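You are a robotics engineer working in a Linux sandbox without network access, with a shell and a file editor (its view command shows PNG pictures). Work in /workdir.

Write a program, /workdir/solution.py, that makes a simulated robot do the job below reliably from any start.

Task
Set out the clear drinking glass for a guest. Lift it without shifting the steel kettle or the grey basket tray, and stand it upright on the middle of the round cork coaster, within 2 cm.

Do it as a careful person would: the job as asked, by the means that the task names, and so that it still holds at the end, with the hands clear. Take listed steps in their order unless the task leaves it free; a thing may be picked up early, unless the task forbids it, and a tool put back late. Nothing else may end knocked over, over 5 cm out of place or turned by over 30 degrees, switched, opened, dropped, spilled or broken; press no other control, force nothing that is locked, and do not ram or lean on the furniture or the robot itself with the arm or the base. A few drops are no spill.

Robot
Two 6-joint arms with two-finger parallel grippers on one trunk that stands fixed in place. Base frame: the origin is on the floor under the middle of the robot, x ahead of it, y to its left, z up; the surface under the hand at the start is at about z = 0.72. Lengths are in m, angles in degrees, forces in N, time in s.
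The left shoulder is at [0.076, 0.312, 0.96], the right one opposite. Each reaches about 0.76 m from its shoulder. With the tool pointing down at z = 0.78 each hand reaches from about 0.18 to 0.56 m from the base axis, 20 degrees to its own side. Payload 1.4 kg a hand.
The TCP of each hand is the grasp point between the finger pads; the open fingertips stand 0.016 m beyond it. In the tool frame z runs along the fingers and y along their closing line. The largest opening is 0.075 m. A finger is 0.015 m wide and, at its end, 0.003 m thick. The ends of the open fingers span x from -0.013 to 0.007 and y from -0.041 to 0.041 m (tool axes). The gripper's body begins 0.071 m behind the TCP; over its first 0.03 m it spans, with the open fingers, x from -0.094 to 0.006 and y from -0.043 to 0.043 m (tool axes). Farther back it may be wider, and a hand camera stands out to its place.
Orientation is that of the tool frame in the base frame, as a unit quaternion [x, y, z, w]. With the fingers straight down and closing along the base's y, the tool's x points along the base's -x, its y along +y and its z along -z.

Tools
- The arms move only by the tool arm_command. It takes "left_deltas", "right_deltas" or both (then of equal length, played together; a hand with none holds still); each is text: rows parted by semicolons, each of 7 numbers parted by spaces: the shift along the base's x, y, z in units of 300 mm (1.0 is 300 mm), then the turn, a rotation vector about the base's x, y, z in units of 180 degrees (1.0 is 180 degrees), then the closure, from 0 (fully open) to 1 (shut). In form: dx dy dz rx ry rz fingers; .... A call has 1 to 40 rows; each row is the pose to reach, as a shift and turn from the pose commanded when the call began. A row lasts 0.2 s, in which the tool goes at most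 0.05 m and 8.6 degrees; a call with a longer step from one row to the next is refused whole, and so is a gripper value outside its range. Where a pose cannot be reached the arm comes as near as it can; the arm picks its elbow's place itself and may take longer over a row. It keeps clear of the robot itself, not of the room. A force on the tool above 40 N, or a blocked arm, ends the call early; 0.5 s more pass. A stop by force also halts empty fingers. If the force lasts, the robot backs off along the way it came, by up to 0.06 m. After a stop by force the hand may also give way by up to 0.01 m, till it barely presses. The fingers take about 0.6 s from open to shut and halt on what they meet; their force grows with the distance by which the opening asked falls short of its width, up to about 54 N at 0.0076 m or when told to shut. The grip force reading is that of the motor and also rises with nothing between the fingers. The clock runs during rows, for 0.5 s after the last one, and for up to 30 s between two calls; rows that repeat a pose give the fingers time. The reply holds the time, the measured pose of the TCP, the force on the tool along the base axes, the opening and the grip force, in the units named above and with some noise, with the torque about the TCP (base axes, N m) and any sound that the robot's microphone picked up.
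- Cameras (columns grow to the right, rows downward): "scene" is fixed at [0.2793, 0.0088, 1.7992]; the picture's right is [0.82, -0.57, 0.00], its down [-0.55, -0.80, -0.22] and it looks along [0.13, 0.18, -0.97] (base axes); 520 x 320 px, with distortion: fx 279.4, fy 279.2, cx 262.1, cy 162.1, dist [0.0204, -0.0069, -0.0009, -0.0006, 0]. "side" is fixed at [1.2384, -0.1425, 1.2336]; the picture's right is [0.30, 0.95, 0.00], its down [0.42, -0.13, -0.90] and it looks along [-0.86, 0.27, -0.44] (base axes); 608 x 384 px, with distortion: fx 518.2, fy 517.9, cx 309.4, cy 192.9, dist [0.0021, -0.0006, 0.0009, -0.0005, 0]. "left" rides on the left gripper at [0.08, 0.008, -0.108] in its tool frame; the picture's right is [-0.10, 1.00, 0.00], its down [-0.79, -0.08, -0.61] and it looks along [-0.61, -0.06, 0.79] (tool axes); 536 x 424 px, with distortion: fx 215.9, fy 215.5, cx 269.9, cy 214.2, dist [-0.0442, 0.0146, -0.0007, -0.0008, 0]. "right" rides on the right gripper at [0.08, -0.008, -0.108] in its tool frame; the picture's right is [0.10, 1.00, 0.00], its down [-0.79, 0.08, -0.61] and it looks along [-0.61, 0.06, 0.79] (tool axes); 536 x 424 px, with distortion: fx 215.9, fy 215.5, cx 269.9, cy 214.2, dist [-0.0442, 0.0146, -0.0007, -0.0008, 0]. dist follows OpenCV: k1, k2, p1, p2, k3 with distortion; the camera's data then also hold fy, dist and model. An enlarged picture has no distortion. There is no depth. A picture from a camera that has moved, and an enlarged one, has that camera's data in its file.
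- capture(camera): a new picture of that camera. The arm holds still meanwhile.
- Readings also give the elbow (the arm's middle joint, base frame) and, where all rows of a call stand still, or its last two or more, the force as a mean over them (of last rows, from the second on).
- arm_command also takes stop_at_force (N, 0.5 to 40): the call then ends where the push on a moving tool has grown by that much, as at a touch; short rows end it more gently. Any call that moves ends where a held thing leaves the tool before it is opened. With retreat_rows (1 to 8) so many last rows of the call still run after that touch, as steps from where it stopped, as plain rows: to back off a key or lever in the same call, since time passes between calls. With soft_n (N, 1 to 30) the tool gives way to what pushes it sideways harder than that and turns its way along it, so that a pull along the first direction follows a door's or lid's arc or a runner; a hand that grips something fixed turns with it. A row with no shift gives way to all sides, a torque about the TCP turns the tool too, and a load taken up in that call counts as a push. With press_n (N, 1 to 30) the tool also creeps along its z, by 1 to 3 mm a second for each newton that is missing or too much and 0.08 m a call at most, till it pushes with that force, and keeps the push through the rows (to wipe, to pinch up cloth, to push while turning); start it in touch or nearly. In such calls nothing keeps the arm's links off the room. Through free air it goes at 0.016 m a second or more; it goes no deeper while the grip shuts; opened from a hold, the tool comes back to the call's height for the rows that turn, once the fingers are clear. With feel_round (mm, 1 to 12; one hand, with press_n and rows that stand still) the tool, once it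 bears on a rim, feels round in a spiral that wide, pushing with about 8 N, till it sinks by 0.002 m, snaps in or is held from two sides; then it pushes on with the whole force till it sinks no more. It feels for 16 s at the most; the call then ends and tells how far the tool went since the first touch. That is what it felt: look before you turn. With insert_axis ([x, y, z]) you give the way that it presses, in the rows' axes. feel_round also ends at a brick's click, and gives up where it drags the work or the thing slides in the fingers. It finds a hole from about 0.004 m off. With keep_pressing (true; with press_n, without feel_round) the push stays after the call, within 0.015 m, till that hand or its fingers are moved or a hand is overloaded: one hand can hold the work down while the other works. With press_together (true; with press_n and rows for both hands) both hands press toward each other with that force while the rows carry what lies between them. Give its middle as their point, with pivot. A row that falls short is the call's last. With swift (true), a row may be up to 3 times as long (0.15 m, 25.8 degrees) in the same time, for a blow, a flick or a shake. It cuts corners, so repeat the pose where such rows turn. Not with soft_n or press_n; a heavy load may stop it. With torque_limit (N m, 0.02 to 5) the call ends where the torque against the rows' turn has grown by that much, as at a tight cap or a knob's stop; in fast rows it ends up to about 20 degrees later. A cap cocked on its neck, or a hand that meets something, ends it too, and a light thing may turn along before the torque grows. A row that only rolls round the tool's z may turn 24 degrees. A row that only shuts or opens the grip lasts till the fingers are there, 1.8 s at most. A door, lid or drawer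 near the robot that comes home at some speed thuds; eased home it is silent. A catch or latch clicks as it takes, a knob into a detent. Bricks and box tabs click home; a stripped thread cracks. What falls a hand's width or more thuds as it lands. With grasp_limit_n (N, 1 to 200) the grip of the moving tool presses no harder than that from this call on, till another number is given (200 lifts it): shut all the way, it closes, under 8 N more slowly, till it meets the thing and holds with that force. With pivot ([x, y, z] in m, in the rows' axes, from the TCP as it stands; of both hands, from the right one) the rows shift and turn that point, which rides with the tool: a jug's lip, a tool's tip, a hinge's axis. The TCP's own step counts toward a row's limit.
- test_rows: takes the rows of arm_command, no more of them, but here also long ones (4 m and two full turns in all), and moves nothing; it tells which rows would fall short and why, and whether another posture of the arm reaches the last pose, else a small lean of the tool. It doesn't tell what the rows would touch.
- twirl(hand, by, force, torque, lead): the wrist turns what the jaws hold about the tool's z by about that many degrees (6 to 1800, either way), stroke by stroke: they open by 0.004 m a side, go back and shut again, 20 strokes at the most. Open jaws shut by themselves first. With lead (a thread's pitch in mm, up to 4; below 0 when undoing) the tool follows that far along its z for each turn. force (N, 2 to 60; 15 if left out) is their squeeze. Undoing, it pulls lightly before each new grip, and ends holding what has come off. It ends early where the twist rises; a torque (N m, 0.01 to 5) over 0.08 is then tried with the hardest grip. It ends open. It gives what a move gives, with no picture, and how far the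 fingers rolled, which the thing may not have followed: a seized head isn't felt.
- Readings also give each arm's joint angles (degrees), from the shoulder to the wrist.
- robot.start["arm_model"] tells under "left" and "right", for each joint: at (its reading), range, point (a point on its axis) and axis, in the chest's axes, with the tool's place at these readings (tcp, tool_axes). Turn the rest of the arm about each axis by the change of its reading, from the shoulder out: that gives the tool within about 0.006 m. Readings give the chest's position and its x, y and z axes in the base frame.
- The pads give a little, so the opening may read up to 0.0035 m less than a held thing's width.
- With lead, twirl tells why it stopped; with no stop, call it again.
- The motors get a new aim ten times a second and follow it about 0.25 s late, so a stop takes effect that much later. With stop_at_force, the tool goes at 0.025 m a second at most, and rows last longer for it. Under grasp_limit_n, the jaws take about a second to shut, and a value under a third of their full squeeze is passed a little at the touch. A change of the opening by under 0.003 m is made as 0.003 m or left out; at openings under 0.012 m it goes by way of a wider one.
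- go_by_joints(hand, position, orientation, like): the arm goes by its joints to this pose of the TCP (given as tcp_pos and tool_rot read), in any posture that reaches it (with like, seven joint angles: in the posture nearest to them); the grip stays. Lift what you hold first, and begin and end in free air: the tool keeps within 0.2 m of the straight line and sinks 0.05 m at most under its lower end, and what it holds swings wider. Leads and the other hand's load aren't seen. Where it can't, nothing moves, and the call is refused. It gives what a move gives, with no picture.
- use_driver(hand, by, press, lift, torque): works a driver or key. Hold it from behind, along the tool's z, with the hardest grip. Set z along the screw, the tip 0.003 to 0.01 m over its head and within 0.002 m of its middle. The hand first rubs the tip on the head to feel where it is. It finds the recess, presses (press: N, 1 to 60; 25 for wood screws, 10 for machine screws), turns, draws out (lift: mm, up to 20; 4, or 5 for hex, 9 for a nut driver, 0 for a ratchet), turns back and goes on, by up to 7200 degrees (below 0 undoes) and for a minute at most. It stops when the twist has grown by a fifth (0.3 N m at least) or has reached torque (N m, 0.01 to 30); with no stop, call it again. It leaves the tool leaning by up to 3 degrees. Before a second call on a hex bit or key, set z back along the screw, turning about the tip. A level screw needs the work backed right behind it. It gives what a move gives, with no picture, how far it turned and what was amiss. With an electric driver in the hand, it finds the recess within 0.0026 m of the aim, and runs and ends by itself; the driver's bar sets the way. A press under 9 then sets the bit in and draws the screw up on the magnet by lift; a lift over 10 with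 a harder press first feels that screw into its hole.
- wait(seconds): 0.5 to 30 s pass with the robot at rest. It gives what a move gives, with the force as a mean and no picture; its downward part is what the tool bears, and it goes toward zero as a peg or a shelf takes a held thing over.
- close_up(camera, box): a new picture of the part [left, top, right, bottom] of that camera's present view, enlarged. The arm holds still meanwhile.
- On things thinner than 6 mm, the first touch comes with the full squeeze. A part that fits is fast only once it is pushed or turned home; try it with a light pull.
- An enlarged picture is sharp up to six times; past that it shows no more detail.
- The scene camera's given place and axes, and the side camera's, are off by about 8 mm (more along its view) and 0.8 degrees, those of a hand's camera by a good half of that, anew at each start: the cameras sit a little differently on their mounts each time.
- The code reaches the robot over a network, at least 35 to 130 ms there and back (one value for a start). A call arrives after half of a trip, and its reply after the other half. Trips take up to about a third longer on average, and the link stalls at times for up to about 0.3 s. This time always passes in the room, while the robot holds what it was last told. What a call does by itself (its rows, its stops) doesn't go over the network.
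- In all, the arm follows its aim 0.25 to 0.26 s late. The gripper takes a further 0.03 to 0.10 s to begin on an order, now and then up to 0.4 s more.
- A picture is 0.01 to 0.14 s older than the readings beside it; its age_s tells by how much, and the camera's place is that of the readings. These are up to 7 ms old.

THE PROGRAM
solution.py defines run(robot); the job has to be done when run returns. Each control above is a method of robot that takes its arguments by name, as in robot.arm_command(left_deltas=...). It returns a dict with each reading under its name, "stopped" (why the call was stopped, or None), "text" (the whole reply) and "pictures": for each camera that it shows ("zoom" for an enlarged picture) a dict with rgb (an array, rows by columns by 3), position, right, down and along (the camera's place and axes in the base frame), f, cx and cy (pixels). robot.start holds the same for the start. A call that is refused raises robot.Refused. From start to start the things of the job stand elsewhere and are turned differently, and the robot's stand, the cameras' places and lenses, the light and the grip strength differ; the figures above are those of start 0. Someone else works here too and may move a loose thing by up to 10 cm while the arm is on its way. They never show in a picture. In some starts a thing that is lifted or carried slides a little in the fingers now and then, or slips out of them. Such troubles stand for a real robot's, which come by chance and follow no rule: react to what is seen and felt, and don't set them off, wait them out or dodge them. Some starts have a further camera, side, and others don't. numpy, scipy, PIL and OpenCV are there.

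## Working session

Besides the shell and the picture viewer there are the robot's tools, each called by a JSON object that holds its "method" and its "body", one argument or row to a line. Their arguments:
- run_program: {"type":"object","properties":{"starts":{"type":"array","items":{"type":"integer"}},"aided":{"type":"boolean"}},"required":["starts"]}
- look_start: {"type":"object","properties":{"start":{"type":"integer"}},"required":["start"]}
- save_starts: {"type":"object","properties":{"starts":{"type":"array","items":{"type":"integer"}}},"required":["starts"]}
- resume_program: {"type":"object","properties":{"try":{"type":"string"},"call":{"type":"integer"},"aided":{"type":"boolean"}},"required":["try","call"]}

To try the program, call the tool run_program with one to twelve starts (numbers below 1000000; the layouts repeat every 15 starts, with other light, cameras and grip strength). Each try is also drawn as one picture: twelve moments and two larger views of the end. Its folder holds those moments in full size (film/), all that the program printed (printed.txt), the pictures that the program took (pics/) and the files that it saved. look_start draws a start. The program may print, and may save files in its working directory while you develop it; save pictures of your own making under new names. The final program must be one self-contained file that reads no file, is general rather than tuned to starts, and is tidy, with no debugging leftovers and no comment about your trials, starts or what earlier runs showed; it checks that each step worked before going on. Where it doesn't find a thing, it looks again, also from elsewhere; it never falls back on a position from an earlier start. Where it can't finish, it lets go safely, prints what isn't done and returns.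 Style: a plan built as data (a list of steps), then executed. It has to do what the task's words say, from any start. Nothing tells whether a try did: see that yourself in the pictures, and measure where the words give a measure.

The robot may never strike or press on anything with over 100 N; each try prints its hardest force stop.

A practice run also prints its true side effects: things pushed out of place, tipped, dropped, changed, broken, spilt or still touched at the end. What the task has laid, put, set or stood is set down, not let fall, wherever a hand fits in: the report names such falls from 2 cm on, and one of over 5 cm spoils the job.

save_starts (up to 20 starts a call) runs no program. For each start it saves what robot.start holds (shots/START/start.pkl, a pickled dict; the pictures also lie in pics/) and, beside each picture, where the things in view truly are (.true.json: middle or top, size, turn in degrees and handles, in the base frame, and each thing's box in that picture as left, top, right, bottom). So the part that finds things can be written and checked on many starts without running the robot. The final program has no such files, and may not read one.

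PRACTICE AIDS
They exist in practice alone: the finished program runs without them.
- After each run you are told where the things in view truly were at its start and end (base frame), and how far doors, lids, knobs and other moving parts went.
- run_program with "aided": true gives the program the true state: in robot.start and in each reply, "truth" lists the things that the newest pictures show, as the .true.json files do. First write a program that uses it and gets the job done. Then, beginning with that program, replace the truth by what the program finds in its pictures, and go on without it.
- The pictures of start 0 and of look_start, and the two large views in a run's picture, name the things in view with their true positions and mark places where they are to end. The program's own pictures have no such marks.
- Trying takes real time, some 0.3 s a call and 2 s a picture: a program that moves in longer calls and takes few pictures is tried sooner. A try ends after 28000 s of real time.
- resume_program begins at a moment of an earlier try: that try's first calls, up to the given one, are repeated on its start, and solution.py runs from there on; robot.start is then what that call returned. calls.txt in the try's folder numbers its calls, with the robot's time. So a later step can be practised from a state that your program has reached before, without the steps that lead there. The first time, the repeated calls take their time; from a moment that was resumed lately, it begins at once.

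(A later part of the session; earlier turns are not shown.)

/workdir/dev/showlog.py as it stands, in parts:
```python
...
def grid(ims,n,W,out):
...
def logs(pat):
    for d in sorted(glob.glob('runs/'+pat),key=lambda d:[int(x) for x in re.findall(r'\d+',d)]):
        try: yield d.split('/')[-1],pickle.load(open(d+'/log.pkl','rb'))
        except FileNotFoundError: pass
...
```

View /workdir/view/m2.png

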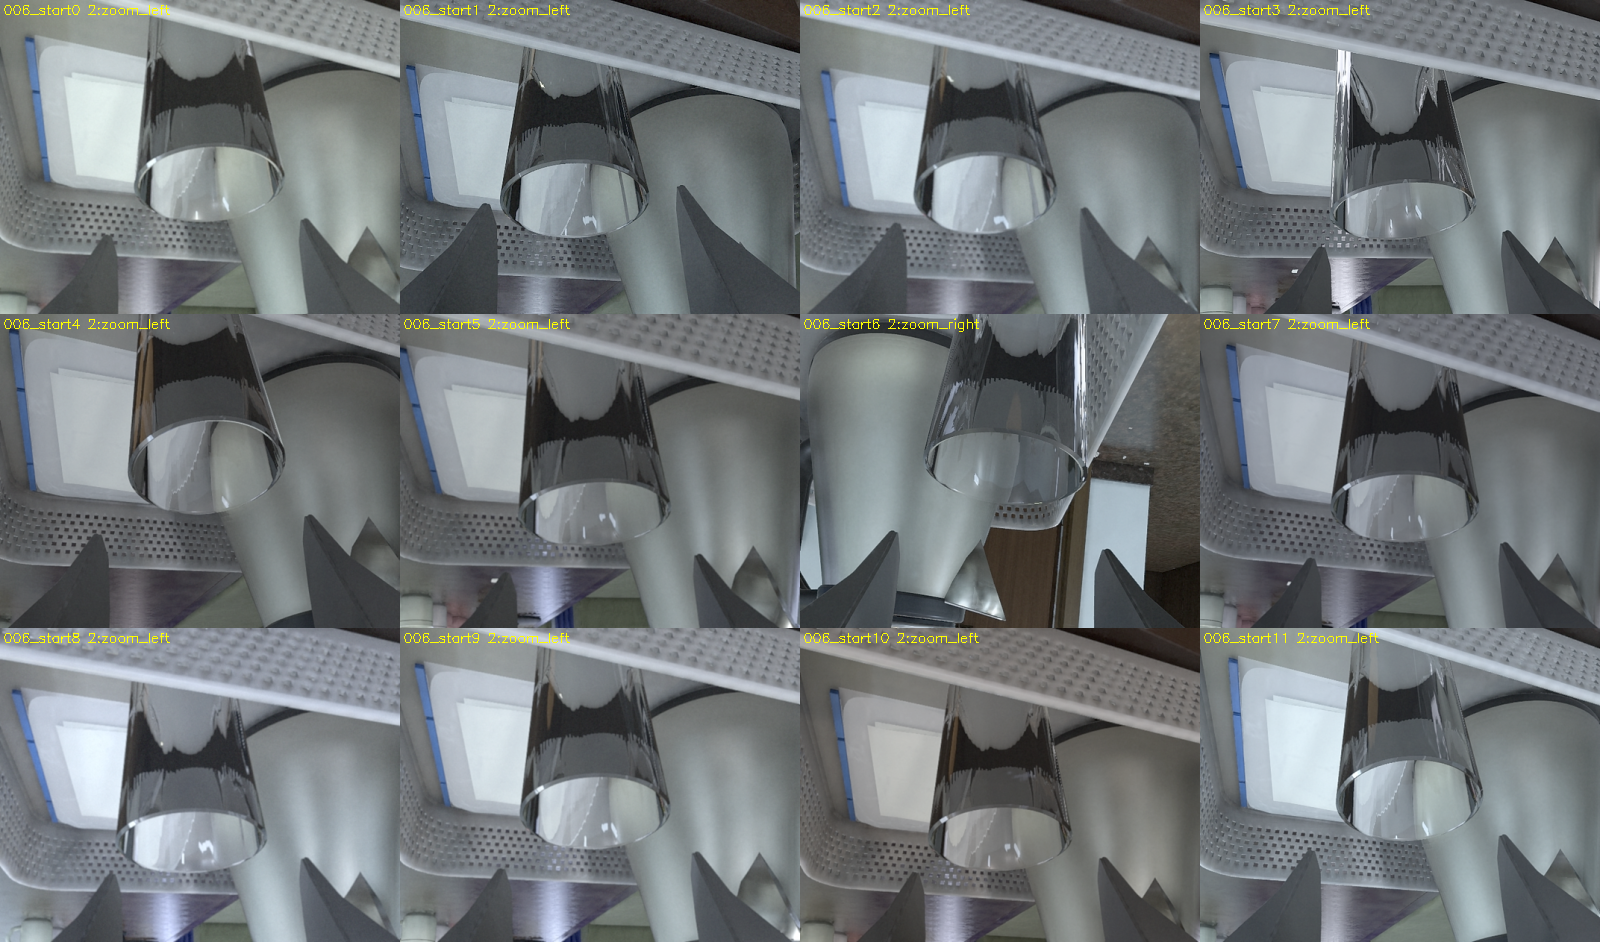

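View /workdir/view/m.png

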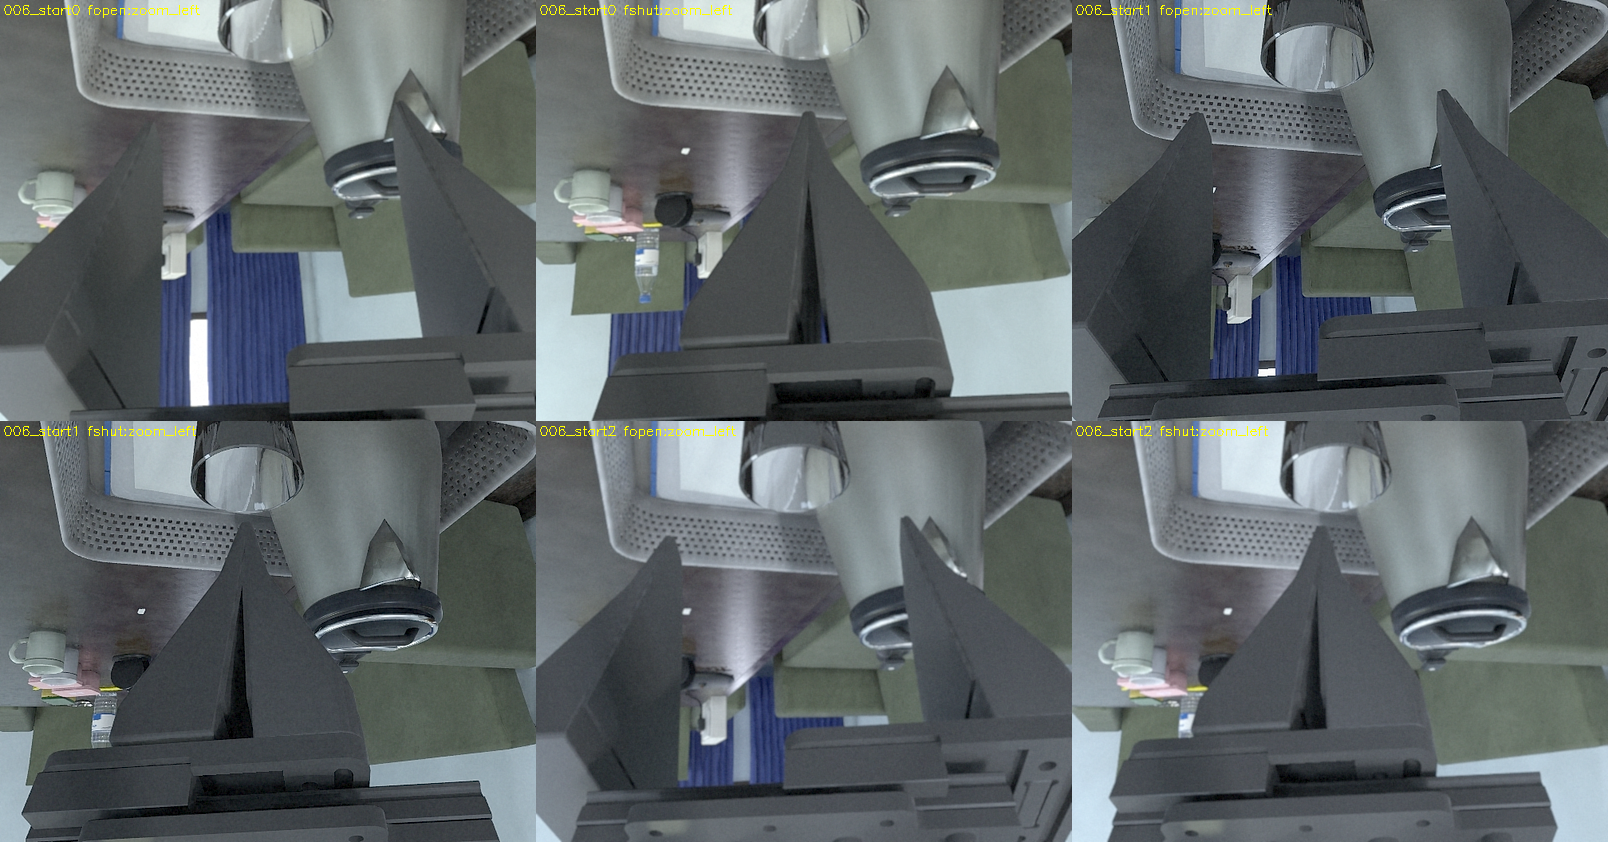

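```bash
cd /workdir; cat > dev/vis.py <<'E'
import numpy as np, cv2
from scipy.spatial.transform import Rotation
from scipy.optimize import minimize
class View:
    def __init__(self, pic, shift=0.0):
        self.origin = np.array(pic["position"], float) + shift
        self.axes = np.array([pic["right"], pic["down"], pic["along"]], float)
        self.f = float(pic["f"]); self.centre = np.array([pic["cx"], pic["cy"]], float)
        rgb = np.ascontiguousarray(pic["rgb"])
        if "dist" in pic:
            k = np.array([[self.f, 0, pic["cx"]], [0, pic.get("fy", self.f), pic["cy"]], [0, 0, 1]])
            square = k.copy(); square[1, 1] = self.f
            rgb = cv2.undistort(rgb, k, np.array(pic["dist"], float), None, square)
        self.rgb = rgb
        self.size = np.array(rgb.shape[1::-1])
        self.tone = cv2.GaussianBlur(np.log(rgb.astype(np.float32).mean(2) + 15), (0, 0), 0.9)
        gx = cv2.Sobel(self.tone, cv2.CV_32F, 1, 0, scale=1 / 8)
        gy = cv2.Sobel(self.tone, cv2.CV_32F, 0, 1, scale=1 / 8)
        m = np.hypot(gx, gy) + 1e-6
        w = m / (m + 0.04)
        self._fields = {0: np.dstack([gx * gx - gy * gy, 2 * gx * gy]) * (w / m**2)[..., None]}
    def project(self, points):
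        c = (np.asarray(points) - self.origin) @ self.axes.T
        return self.centre + self.f * c[..., :2] / np.maximum(c[..., 2:], 1e-3)
    def rays(self, uv):
        xy = (np.asarray(uv, float) - self.centre) / self.f
        return np.concatenate([xy, np.ones_like(xy[..., :1])], -1) @ self.axes
    def on_plane(self, uv, z):
        r = self.rays(uv)
        return self.origin + r * ((z - self.origin[2]) / r[..., 2:])
    def field(self, blur):
        blur = round(blur, 1)
        if blur not in self._fields:
            self._fields[blur] = cv2.GaussianBlur(self._fields[0], (0, 0), blur)
        return self._fields[blur]
    def support(self, points, tangents, blur=0):
        uv = self.project(points)
        t = self.project(points + 1e-3 * tangents) - uv
        uv = uv.astype(np.float32)
        e = np.concatenate([cv2.remap(self.field(blur), part, None, cv2.INTER_LINEAR) for part in np.array_split(uv, 1 + len(uv) // 30000)])
        tx, ty = t[..., 0], t[..., 1]
        return -(e[..., 0] * (tx * tx - ty * ty) + e[..., 1] * 2 * tx * ty) / (tx * tx + ty * ty + 1e-12)
def circle(r, z, n):
    a = np.linspace(0, 2 * np.pi, n, endpoint=False)
    return np.c_[r * np.cos(a), r * np.sin(a), np.full(n, z)], np.c_[-np.sin(a), np.cos(a), np.zeros(n)]
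def line(a, b, n):
    a, b = np.array(a, float), np.array(b, float)
    return a + np.outer((np.arange(n) + 0.5) / n, b - a), np.tile((b - a) / np.linalg.norm(b - a), (n, 1))
def join(*parts):
    return tuple(np.concatenate(p) for p in zip(*parts))
R_RIM, R_IN, R_FOOT, H = 0.0357, 0.033, 0.028, 0.108
def glass_curves(view, poses, n=40, depth=0.06, r_in=None):
    """poses: M x 5 rim centre, tilt"""
    rot = Rotation.from_rotvec(np.c_[poses[:, 3:5], np.zeros(len(poses))]).as_matrix()
    eye = np.einsum("mji,mj->mi", rot, view.origin - poses[:, :3])
    slope = (R_RIM - R_FOOT) / H
    p, t = join(circle(R_RIM, 0, n), circle(r_in or R_IN, 0, n))
    P = [np.broadcast_to(p, (len(poses),) + p.shape)]; T = [np.broadcast_to(t, P[0].shape)]
    half = np.arccos(np.clip((R_RIM + slope * eye[:, 2]) / np.hypot(eye[:, 0], eye[:, 1]), -1, 1))
    h = -depth * (np.arange(n // 2) + 0.5) / (n // 2)
    for s in (-1, 1):
        a = np.arctan2(eye[:, 1], eye[:, 0]) + s * half
        out = np.c_[np.cos(a), np.sin(a), np.zeros(len(a))][:, None]
        along = out * slope + [0, 0, 1]
        P.append(out * R_RIM + along * h[:, None]); T.append(np.broadcast_to(along, P[-1].shape))
    P = np.concatenate(P, 1); T = np.concatenate(T, 1)
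    rt = rot.transpose(0, 2, 1)
    return P @ rt + poses[:, None, :3], T @ rt
def search(score, start, spread, blurs, first=3000, seed=0, keep=12, kids=40, rounds=3):
    rng = np.random.default_rng(seed)
    spread = np.array(spread, float)
    poses = start + spread * rng.uniform(-1, 1, (first, len(spread)))
    step = spread * first ** (-1 / np.count_nonzero(spread))
    for blur in blurs:
        for _ in range(rounds):
            best = poses[np.argsort(-score(poses, blur))[:keep]]
            poses = np.concatenate([best, (best[:, None] + step * rng.normal(size=(keep, kids, len(spread)))).reshape(-1, len(spread))])
            step = step * 0.72
    s = score(poses, blurs[-1])
    return poses[s.argmax()], s.max()
def draw(view, P, im=None, col=(255, 0, 0), k=1):
    im = cv2.resize((255*(view.rgb/255.)**0.7).astype(np.uint8),None,fx=k,fy=k,interpolation=cv2.INTER_CUBIC) if im is None else im
    for u, v in (view.project(P)+0.5)*k-0.5:
        if abs(u) < 5000 and abs(v) < 5000: cv2.circle(im, (int(u * 16), int(v * 16)), 16, col, -1, cv2.LINE_AA, 4)
    return im
E
cat > dev/t1.py <<'E'
import sys,time; sys.path.insert(0,'dev')
from vis import *; from showlog import *
ims=[]
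for d,L in logs('006_*'):
    for e in L:
        if not re.match(r'[012]:zoom',e['tag']): continue
        v=View(e['pic']); g=np.array(e['T']['drinking glass']['centre'])+[0,0,0.054]
        t0=time.time()
        px=v.f/np.linalg.norm(g-v.origin)/1000
        def sc(p,b): return v.support(*glass_curves(v,p,40 if b>1 else 90),b*px).mean(1)-0.01*((p[:,3:]/0.1)**2).sum(1)
        p,s=search(sc,np.r_[g,0,0],[.035,.035,.035,.08,.08],[3,1.5,0.7,0.3],first=8000)
        r=minimize(lambda x:-sc(p+x[None]*[.001,.001,.001,.01,.01],0.2)[0],np.zeros(5),method='Nelder-Mead',options=dict(initial_simplex=np.r_[np.zeros((1,5)),np.eye(5)],xatol=.02,fatol=1e-4))
        p=p+r.x*[.001,.001,.001,.01,.01]
        print(d,e['tag'],np.round((p[:3]-g)*1000,1),np.round(np.degrees(p[3:]),1),round(s,3),round(-r.fun,3),round(time.time()-t0,1))
        ims.append((d+e['tag'],draw(v,glass_curves(v,p[None])[0][0])))
grid([i for i in ims if '2:z' in i[0]],4,450,'view/m.png')
E
python3 dev/t1.py
```

```text
006_start0 0:zoom_left [ 6.4 -0.3 -4.3] [-0.9 -1.1] 0.568 0.605 0.4
006_start0 1:zoom_left [ 5.9  1.1 -2.4] [-0.6 -0.7] 0.518 0.598 0.3
006_start0 2:zoom_left [ 5.7  1.  -0.9] [-0.7 -0.8] 0.538 0.572 0.3
006_start1 0:zoom_left [ 13.1 -28.8   1.7] [-3.4 -5.4] 0.533 0.555 0.3
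006_start1 1:zoom_left [  9.5 -23.5   0.2] [-3.  -4.8] 0.526 0.543 0.3
006_start1 2:zoom_left [  7.9 -20.7   1.9] [-2.3 -4.6] 0.512 0.527 0.3
006_start2 0:zoom_left [ 13.4 -14.3   2. ] [-2.8 -3.7] 0.575 0.596 0.3
006_start2 1:zoom_left [ 17.8 -18.2  -5.4] [-2.5 -5. ] 0.527 0.54 0.4
006_start2 2:zoom_left [  9.4 -13.   -0.7] [-2.6 -3.5] 0.575 0.597 0.3
006_start3 0:zoom_left [ 19.  -10.6  11. ] [-4.  -4.5] 0.474 0.5 0.3
006_start3 1:zoom_left [13.3 -5.5 10. ] [-4.1 -4.1] 0.456 0.484 0.3
006_start3 2:zoom_left [20.8 -5.2  6.1] [-4.3 -5.6] 0.413 0.436 0.3
006_start4 0:zoom_left [-11.8  -3.  -14.6] [-2.5 -1. ] 0.516 0.531 0.3
006_start4 1:zoom_left [-8.   1.8 -9.5] [-2.3  1.2] 0.569 0.596 0.3
006_start4 2:zoom_left [-6.1  5.  -7.6] [-2.3  1.3] 0.568 0.589 0.3
006_start5 0:zoom_left [ 6.5 -9.9  6.8] [-1.9 -4. ] 0.494 0.519 0.3
006_start5 1:zoom_left [ 4.2 -7.   6.4] [-1.1 -3.6] 0.496 0.52 0.3
006_start5 2:zoom_left [ 1.9 -6.9  6.2] [-0.8 -3.5] 0.493 0.522 0.3
006_start6 0:zoom_right [-10.8   2.7 -15.1] [0.9 0.6] 0.429 0.458 0.3
006_start6 1:zoom_right [ -7.4   2.2 -12.3] [ 0.5 -0.6] 0.395 0.412 0.3
006_start6 2:zoom_right [-8.9  2.6 -9.4] [ 0.5 -0. ] 0.38 0.41 0.3
006_start7 0:zoom_left [ 5.2 -5.6  3.2] [ 1.2 -2.8] 0.507 0.599 0.3
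006_start7 1:zoom_left [ 6.5 -4.2  2.7] [ 1.6 -3.1] 0.492 0.542 0.3
006_start7 2:zoom_left [ 5.  -1.5  3.8] [ 1.3 -2.6] 0.529 0.562 0.3
006_start8 0:zoom_left [  4.5 -10.3  19.2] [-1.6 -5. ] 0.562 0.599 0.3
006_start8 1:zoom_left [ 1.5 -8.2 15.9] [-1.8 -5.1] 0.524 0.564 0.3
006_start8 2:zoom_left [ 1.5 -7.3 13.3] [-2.5 -4.6] 0.509 0.533 0.3
006_start9 0:zoom_left [12.3 -6.4 -9.7] [-0.1 -2.8] 0.522 0.544 0.3
006_start9 1:zoom_left [ 9.7 -8.1 -6.5] [ 0.3 -1.7] 0.505 0.53 0.3
006_start9 2:zoom_left [ 4.9 -6.7 -2.1] [-0.2 -1.5] 0.513 0.534 0.3
006_start10 0:zoom_left [ 13.1 -10.7  13.9] [-0.3 -4.8] 0.505 0.536 0.3
006_start10 1:zoom_left [ 18.3 -14.2   6.4] [-0.6 -6.2] 0.472 0.496 0.4
006_start10 2:zoom_left [ 16.6 -12.1   5.4] [-0.5 -5.8] 0.477 0.496 0.3
006_start11 0:zoom_left [ 11.5  -8.5 -15.9] [-1.  -2.2] 0.528 0.555 0.3
006_start11 1:zoom_left [ 10.1  -3.8 -12.4] [-1.2 -1.8] 0.532 0.553 0.3
006_start11 2:zoom_left [  9.4  -0.4 -10.1] [-1.2 -1.5] 0.524 0.547 0.3
```

View /workdir/view/m.png

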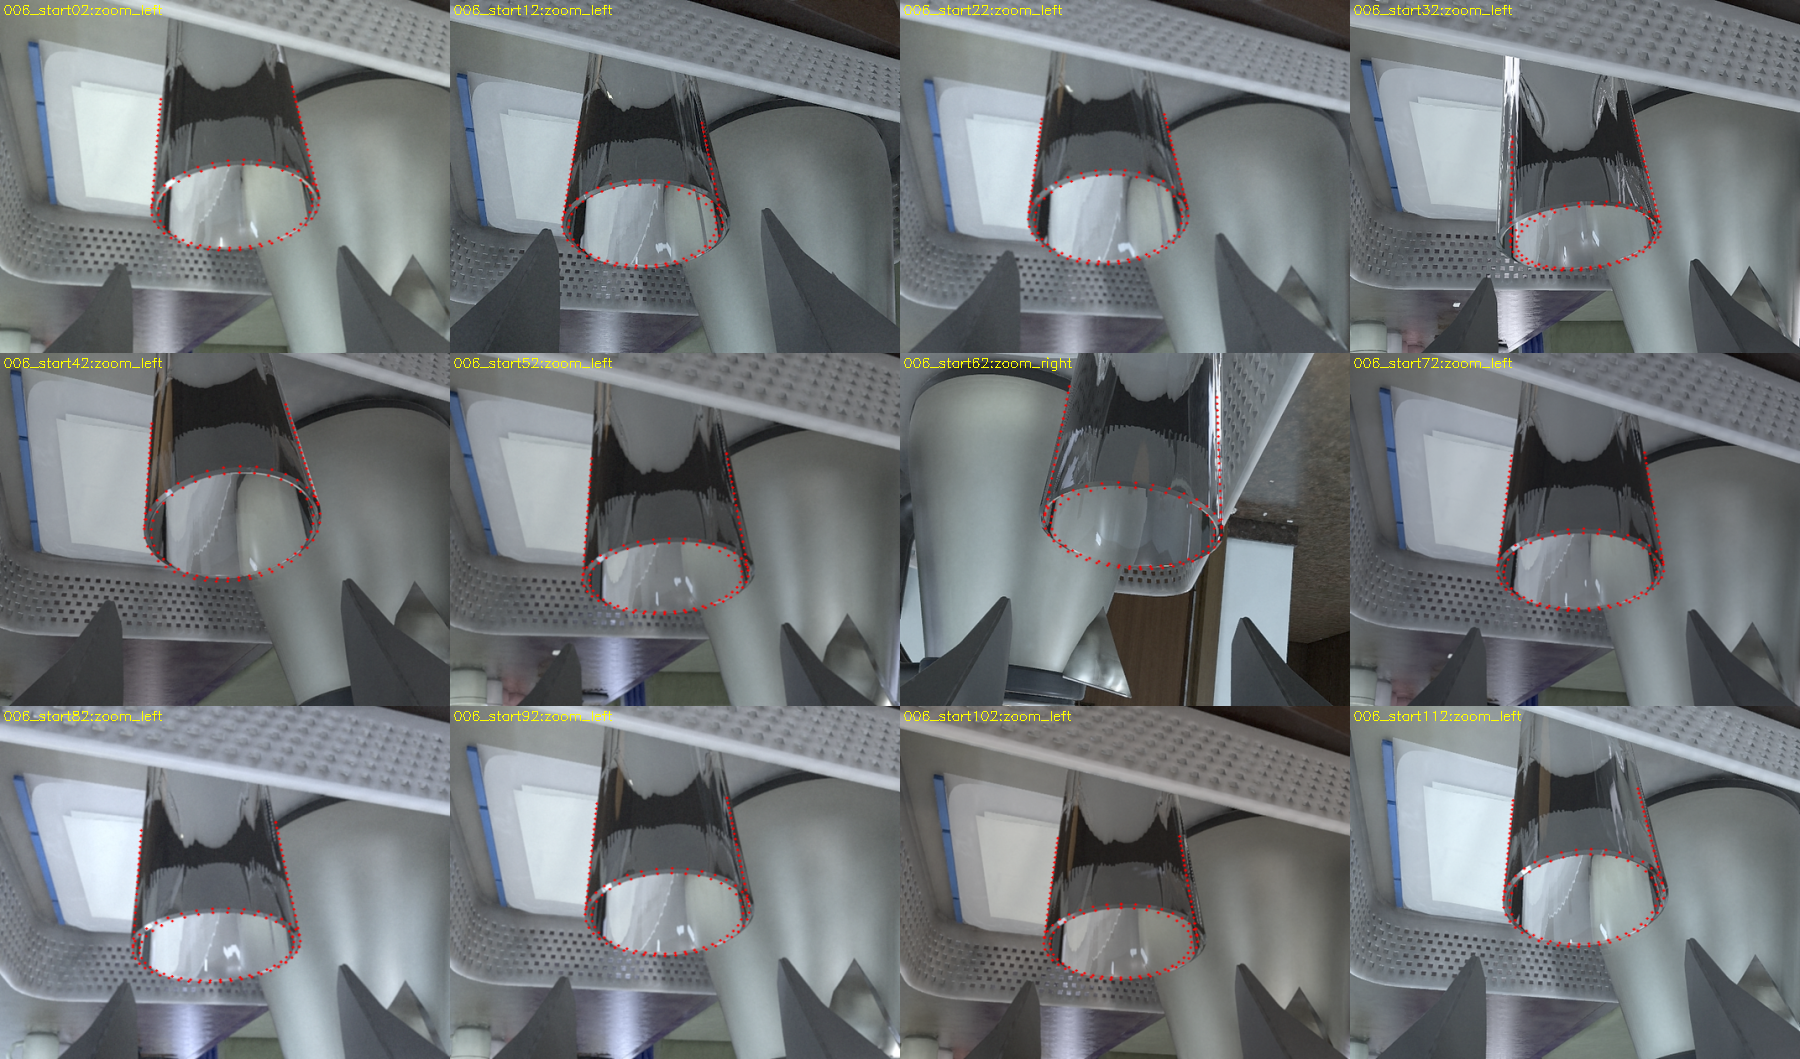

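```bash
cd /workdir; cat > dev/t2.py <<'E'
import sys,time; sys.path.insert(0,'dev')
from vis import *; from showlog import *
import vis
ims=[]
for d,L in logs('006_*'):
    if d.split('start')[1] not in ('1','3','6','10'): continue
    for e in L:
        if not re.match(r'[2]:zoom',e['tag']): continue
        v=View(e['pic']); g=np.array(e['T']['drinking glass']['centre'])+[0,0,0.054]
        px=v.f/np.linalg.norm(g-v.origin)/1000
        def sc(p,b): return v.support(*glass_curves(v,p,40 if b>1 else 90),b*px).mean(1)-0.01*((p[:,3:]/0.1)**2).sum(1)
        p,s=search(sc,np.r_[g,0,0],[.035,.035,.035,.08,.08],[3,1.5,0.7,0.3],first=8000)
        u,w=v.project(p[:3]).astype(int)
        ims.append((d,gam(v.rgb[max(0,w-130):w+70,u-135:u+135])))
grid(ims,2,900,'view/m.png')
E
python3 dev/t2.py
```

```text
(no output)
```

View /workdir/view/m.png

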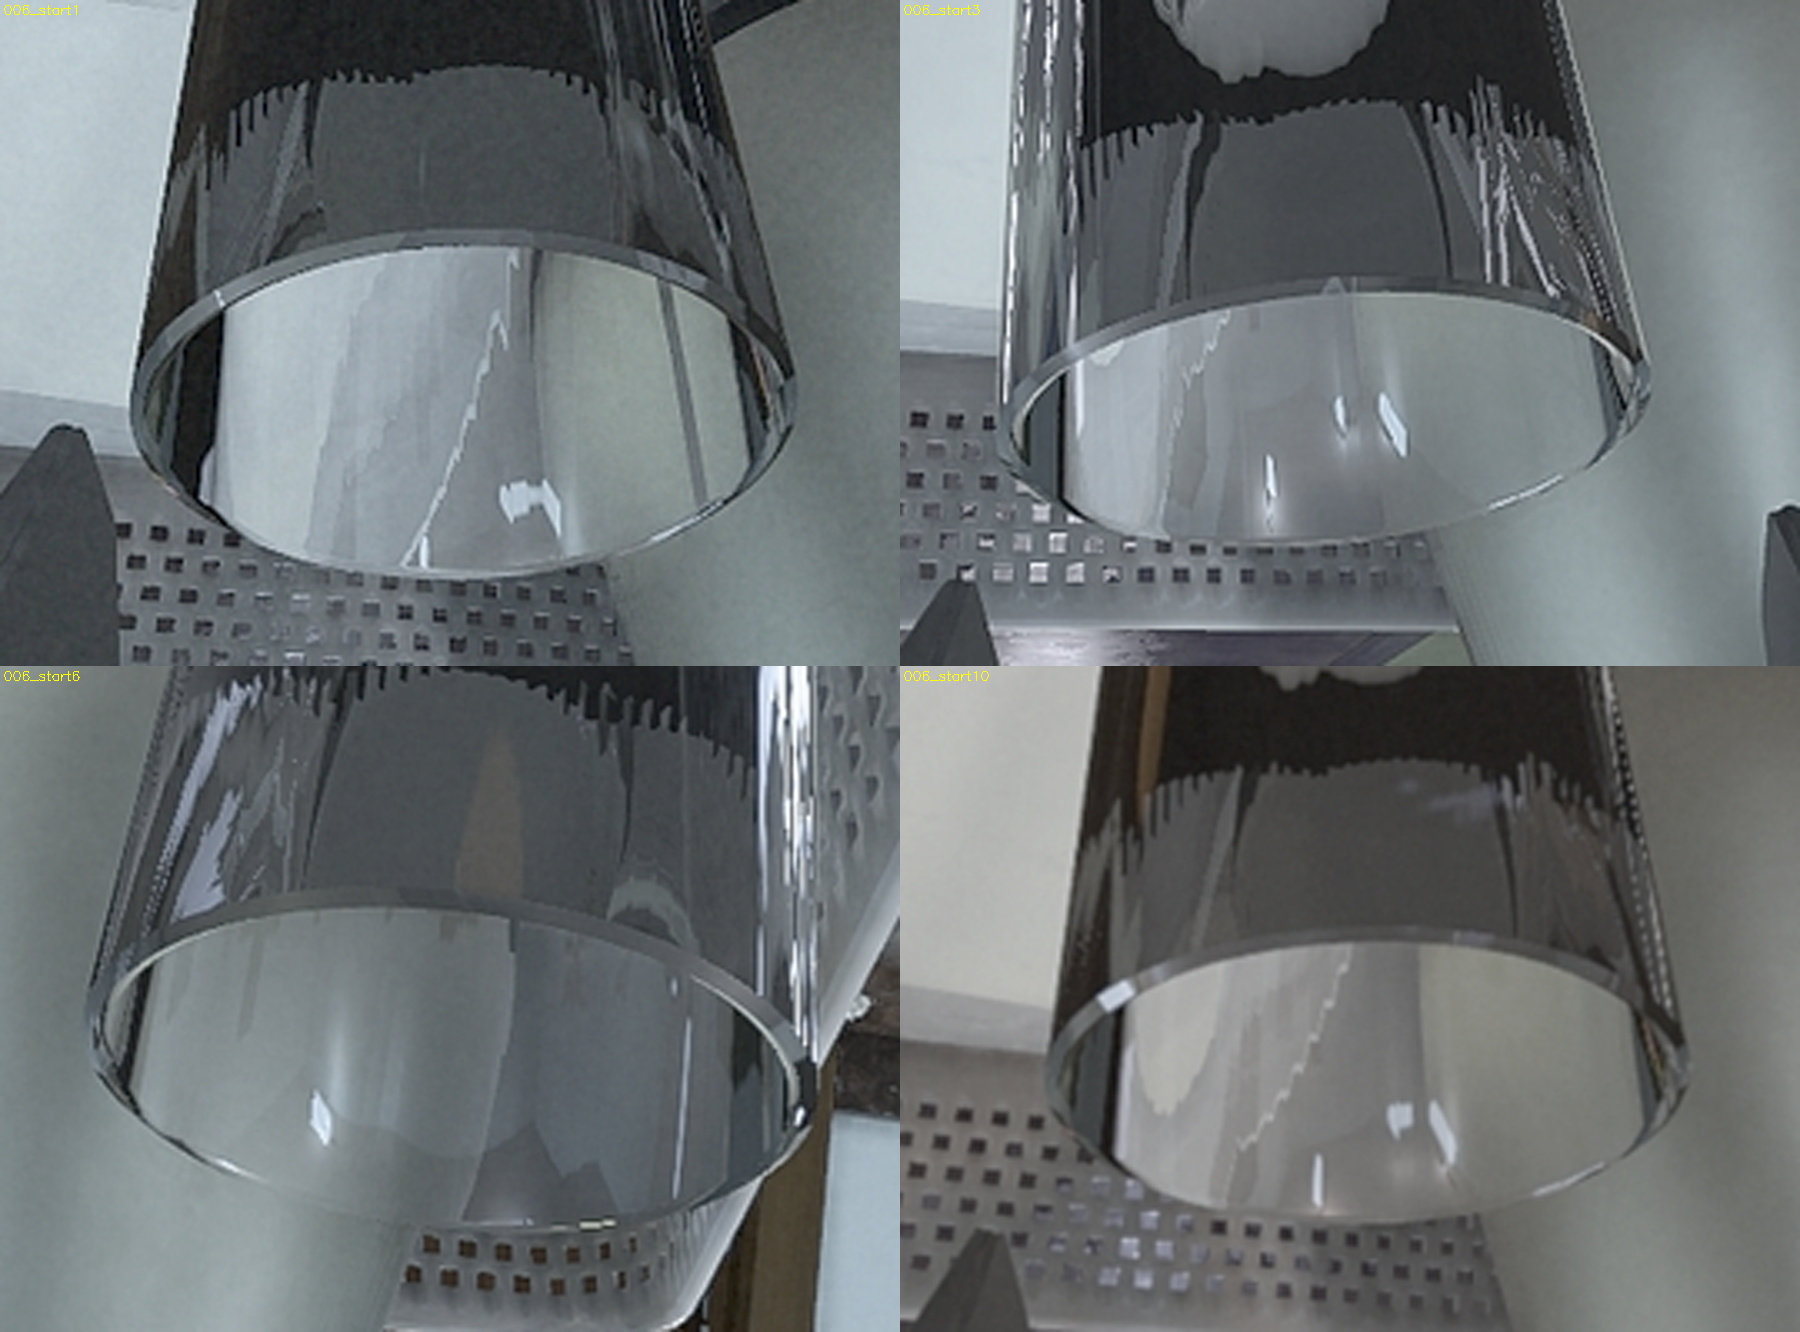

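```bash
cd /workdir; python3 - <<'E'
import re
s=open('dev/vis.py').read()
a=s.index('R_RIM, R_IN'); b=s.index('def draw')
s=s[:a]+'''R_RIM, R_LIP, BEVEL, R_FOOT, H = 0.036, 0.034, 0.001, 0.028, 0.108
def glass_curves(view, poses, n=40, depth=0.06, clear=(0.0015, 0.003, 0.0045), wneg=0.5):
    """poses: M x 5 rim centre, tilt"""
    rot = Rotation.from_rotvec(np.c_[poses[:, 3:5], np.zeros(len(poses))]).as_matrix()
    eye = np.einsum("mji,mj->mi", rot, view.origin - poses[:, :3])
    slope = (R_RIM - R_FOOT) / H
    p, t = join(circle(R_RIM, -BEVEL, n), circle(R_LIP, 0, n))
    P = [np.broadcast_to(p, (len(poses),) + p.shape)]; T = [np.broadcast_to(t, P[0].shape)]; W=[np.ones(2*n)]
    half = np.arccos(np.clip((R_RIM + slope * eye[:, 2]) / np.hypot(eye[:, 0], eye[:, 1]), -1, 1))
    m = n // 2
    h = -BEVEL-depth * (np.arange(m) + 0.5) / m
    for s in (-1, 1):
        a = np.arctan2(eye[:, 1], eye[:, 0]) + s * half
        out = np.c_[np.cos(a), np.sin(a), np.zeros(len(a))][:, None]
        along = out * slope + [0, 0, 1]
        P.append(out * R_RIM + along * (h[:, None]+BEVEL)-[0,0,BEVEL]); T.append(np.broadcast_to(along, P[-1].shape)); W.append(np.ones(m))
        if clear:
            P.append(P[-1] + out * np.resize(clear, m)[:, None]); T.append(T[-1]); W.append(np.full(m, -wneg))
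    P = np.concatenate(P, 1); T = np.concatenate(T, 1)
    rt = rot.transpose(0, 2, 1)
    return P @ rt + poses[:, None, :3], T @ rt, np.concatenate(W)/(3*n)
def climb(score, poses, basis, rounds, kids=16, shrink=0.75, seed=0):
    rng = np.random.default_rng(seed)
    for k in range(rounds):
        steps = rng.normal(size=(len(poses), kids, len(basis))) * shrink**k
        steps *= rng.random(steps.shape) < 0.6
        steps[:, 0] = 0
        tries = poses[:, None] + steps @ basis
        s = score(tries.reshape(-1, poses.shape[1])).reshape(len(poses), kids)
        poses = tries[np.arange(len(poses)), s.argmax(1)]
    order = np.argsort(-s.max(1))
    return poses[order], s.max(1)[order]
def scatter(score, start, basis, n, keep, seed=0):
    poses = start + np.random.default_rng(seed).uniform(-1, 1, (n, len(basis))) @ basis
    s = np.concatenate([score(p) for p in np.array_split(poses, 1 + n // 3000)])
    return poses[np.argsort(-s)[:keep]]
def sight_basis(view, point, side, depth, tilt):
    w = point - view.origin; w /= np.linalg.norm(w)
    u = np.cross(w, [0, 0, 1]); u /= np.linalg.norm(u)
    b = np.zeros((5, 5))
    b[:3, :3] = u * side, np.cross(u, w) * side, w * depth
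    b[3:, 3:] = u[:2] * tilt, np.array([-u[1], u[0]]) * tilt
    return b
def fit_glass(v, guess, reach, wneg=0.5):
    px=v.f/np.linalg.norm(guess[:3]-v.origin)/1000
    def sc(b,n,clear):
        def f(p):
            P,T,W=glass_curves(v,p,n,wneg=wneg) if clear else glass_curves(v,p,n,clear=())
            return v.support(P,T,b*px)@W-0.01*((p[:,3:]/0.1)**2).sum(1)
        return f
    B=lambda p,*a: sight_basis(v,p[:3],*a)
    p=scatter(sc(3,24,0),guess,B(guess,reach,0.035,0.08),8000,40)
    p,s=climb(sc(1.3,32,0),p,B(guess,.003,.008,.03),8)
    p=scatter(sc(0.5,48,1),p[0],B(p[0],.003,.02,.04),4000,40)
    p,s=climb(sc(0.4,48,1),p,B(p[0],.0006,.003,.012),8,shrink=0.85)
    p,s=climb(sc(0.2,96,1),p[:6],B(p[0],.0003,.0012,.005),12,kids=24,shrink=0.85)
    return p[0],s[0]
'''+s[b:]
open('dev/vis.py','w').write(s)
E
cat > dev/t1.py <<'E'
import sys,time; sys.path.insert(0,'dev')
from vis import *; from showlog import *
import vis
ims=[];F=[]
for d,L in logs('006_*'):
    for e in L:
        if not re.match(r'[012]:zoom',e['tag']): continue
        v=View(e['pic']); g=np.array(e['T']['drinking glass']['centre'])+[0,0,0.054]
        t0=time.time()
        p,s=fit_glass(v,np.r_[g,0,0],0.04)
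        print(d,e['tag'],np.round((p[:3]-g)*1000,1),np.round(np.degrees(p[3:]),1),round(s,3),round(time.time()-t0,1))
        ims.append((d+e['tag'],draw(v,glass_curves(v,p[None],clear=())[0][0]))); F.append((v,p))
grid([i for i in ims if '2:z' in i[0]],4,450,'view/m.png')
def total(x):
    vis.R_LIP,vis.BEVEL,vis.R_FOOT=x/1000
    t=0
    for v,p in F[2::3]:
        px=v.f/np.linalg.norm(p[:3]-v.origin)/1000
        def f(q):
            P,T,W=glass_curves(v,q,96); return v.support(P,T,0.2*px)@W
        t+=climb(f,p[None],sight_basis(v,p[:3],.0002,.0006,.003),12,kids=24,shrink=.85)[1][0]
    return -t/12
r=minimize(total,[34,1,28.],method='Nelder-Mead',options=dict(initial_simplex=np.array([34,1,28.])+np.r_[np.zeros((1,3)),np.diag([.3,.4,1])],maxfev=60))
print(r.x,r.fun,total(np.array([34,1,28.])))
E
python3 dev/t1.py
```

```text
006_start0 0:zoom_left [ 9.1 -1.5 -5.8] [-0.5 -0.9] 0.644 0.4
006_start0 1:zoom_left [ 8.   0.3 -3.1] [-0.6 -0.8] 0.641 0.4
006_start0 2:zoom_left [ 7.6  0.2 -1.5] [-0.2 -0.7] 0.618 0.4
006_start1 0:zoom_left [  6.5 -23.7   7.5] [-2.5 -3.4] 0.651 0.4
006_start1 1:zoom_left [  4.4 -18.8   4.9] [-2.5 -3.1] 0.646 0.4
006_start1 2:zoom_left [  4.  -16.7   5.3] [-2.4 -3.3] 0.639 0.4
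006_start2 0:zoom_left [ 14.9 -15.1   1.5] [-2.6 -3.2] 0.617 0.4
006_start2 1:zoom_left [ 12.  -13.7  -0. ] [-2.3 -3.1] 0.623 0.4
006_start2 2:zoom_left [ 10.7 -13.6  -0.9] [-2.4 -3.1] 0.632 0.5
006_start3 0:zoom_left [13.2 -9.8 14.4] [-2.9 -4. ] 0.591 0.4
006_start3 1:zoom_left [10.2 -5.8 11.5] [-3.  -3.9] 0.53 0.4
006_start3 2:zoom_left [ 8.2 -4.  10.7] [-2.9 -3.8] 0.508 0.4
006_start4 0:zoom_left [-10.9  -2.6 -13.8] [-1.4  2.9] 0.631 0.5
006_start4 1:zoom_left [-7.4  1.8 -9.7] [-1.2  2.9] 0.638 0.4
006_start4 2:zoom_left [-5.5  4.8 -7.9] [-1.   2.9] 0.643 0.5
006_start5 0:zoom_left [ 2.4 -7.1  9.9] [-1.2 -2.7] 0.595 0.5
006_start5 1:zoom_left [ 0.4 -4.   9.1] [-1.3 -2.5] 0.571 0.5
006_start5 2:zoom_left [-0.7 -4.2  8.3] [-1.2 -2.5] 0.569 0.5
006_start6 0:zoom_right [ -9.7   0.8 -15.5] [3.3 0.2] 0.48 0.4
006_start6 1:zoom_right [ -9.8   2.7 -10.2] [1.5 1.3] 0.44 0.4
006_start6 2:zoom_right [-9.3  2.8 -8.6] [1.4 1.3] 0.415 0.4
006_start7 0:zoom_left [ 7.6 -6.6  2.3] [ 1.4 -2.5] 0.637 0.4
006_start7 1:zoom_left [ 6.6 -3.8  3.5] [ 1.6 -2.4] 0.619 0.4
006_start7 2:zoom_left [ 6.7 -2.3  3.2] [ 1.6 -2.3] 0.601 0.5
006_start8 0:zoom_left [  6.2 -11.2  19. ] [-1.5 -4.9] 0.628 0.4
006_start8 1:zoom_left [ 2.8 -9.  15.9] [-1.4 -5. ] 0.602 0.4
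006_start8 2:zoom_left [ 1.5 -8.  13.8] [-1.6 -5. ] 0.581 0.5
006_start9 0:zoom_left [ 4.3 -1.4 -3.2] [ 0.4 -0.4] 0.62 0.4
006_start9 1:zoom_left [ 3.4 -3.5 -0.9] [ 0.5 -0.3] 0.607 0.4
006_start9 2:zoom_left [ 3.2 -5.  -0.1] [ 0.4 -0.4] 0.603 0.4
006_start10 0:zoom_left [ 14.8 -11.7  13.4] [-0.  -4.5] 0.58 0.6
006_start10 1:zoom_left [11.8 -9.  10.7] [ 0.1 -4.5] 0.557 0.5
006_start10 2:zoom_left [11.2 -7.5  9.1] [ 0.2 -4.3] 0.55 0.5
006_start11 0:zoom_left [  6.2  -5.1 -10.8] [-0.5 -0.2] 0.62 0.4
006_start11 1:zoom_left [ 6.7 -1.5 -8.9] [-0.3 -0.3] 0.635 0.5
006_start11 2:zoom_left [ 7.3  1.2 -7.7] [-0.2 -0.2] 0.621 0.4
[34.4581817   0.77908549 26.27106233] -0.6089490356334822 -0.5878426967008349
```

```bash
cd /workdir; sed -i 's/= 0.036, 0.034, 0.001, 0.028, 0.108/= 0.036, 0.0345, 0.0008, 0.0265, 0.108/' dev/vis.py; cat > dev/t3.py <<'E'
import sys,time; sys.path.insert(0,'dev')
from vis import *; from showlog import *
L=pickle.load(open('runs/006_start1/log.pkl','rb'))
o=[]
for e in L:
    if e['tag'].startswith('f'):
        im=cv2.resize(gam(e['pic']['rgb'],0.55)[60:380],None,fx=3,fy=3,interpolation=cv2.INTER_CUBIC)
        for x in range(0,536,20): cv2.line(im,(3*x+1,0),(3*x+1,10),(255,255,0),1); cv2.putText(im,str(x),(3*x-8,24),0,0.4,(255,255,0),1)
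        for y in range(60,380,20): cv2.line(im,(0,3*(y-60)+1),(10,3*(y-60)+1),(255,255,0),1); cv2.putText(im,str(y),(12,3*(y-60)+5),0,0.4,(255,255,0),1)
        o.append(im); print(e['state']['left_width'])
cv2.imwrite('view/m.png',np.vstack(o)[:,:,::-1])
E
python3 dev/t3.py
```

```text
0.075
0.0
```

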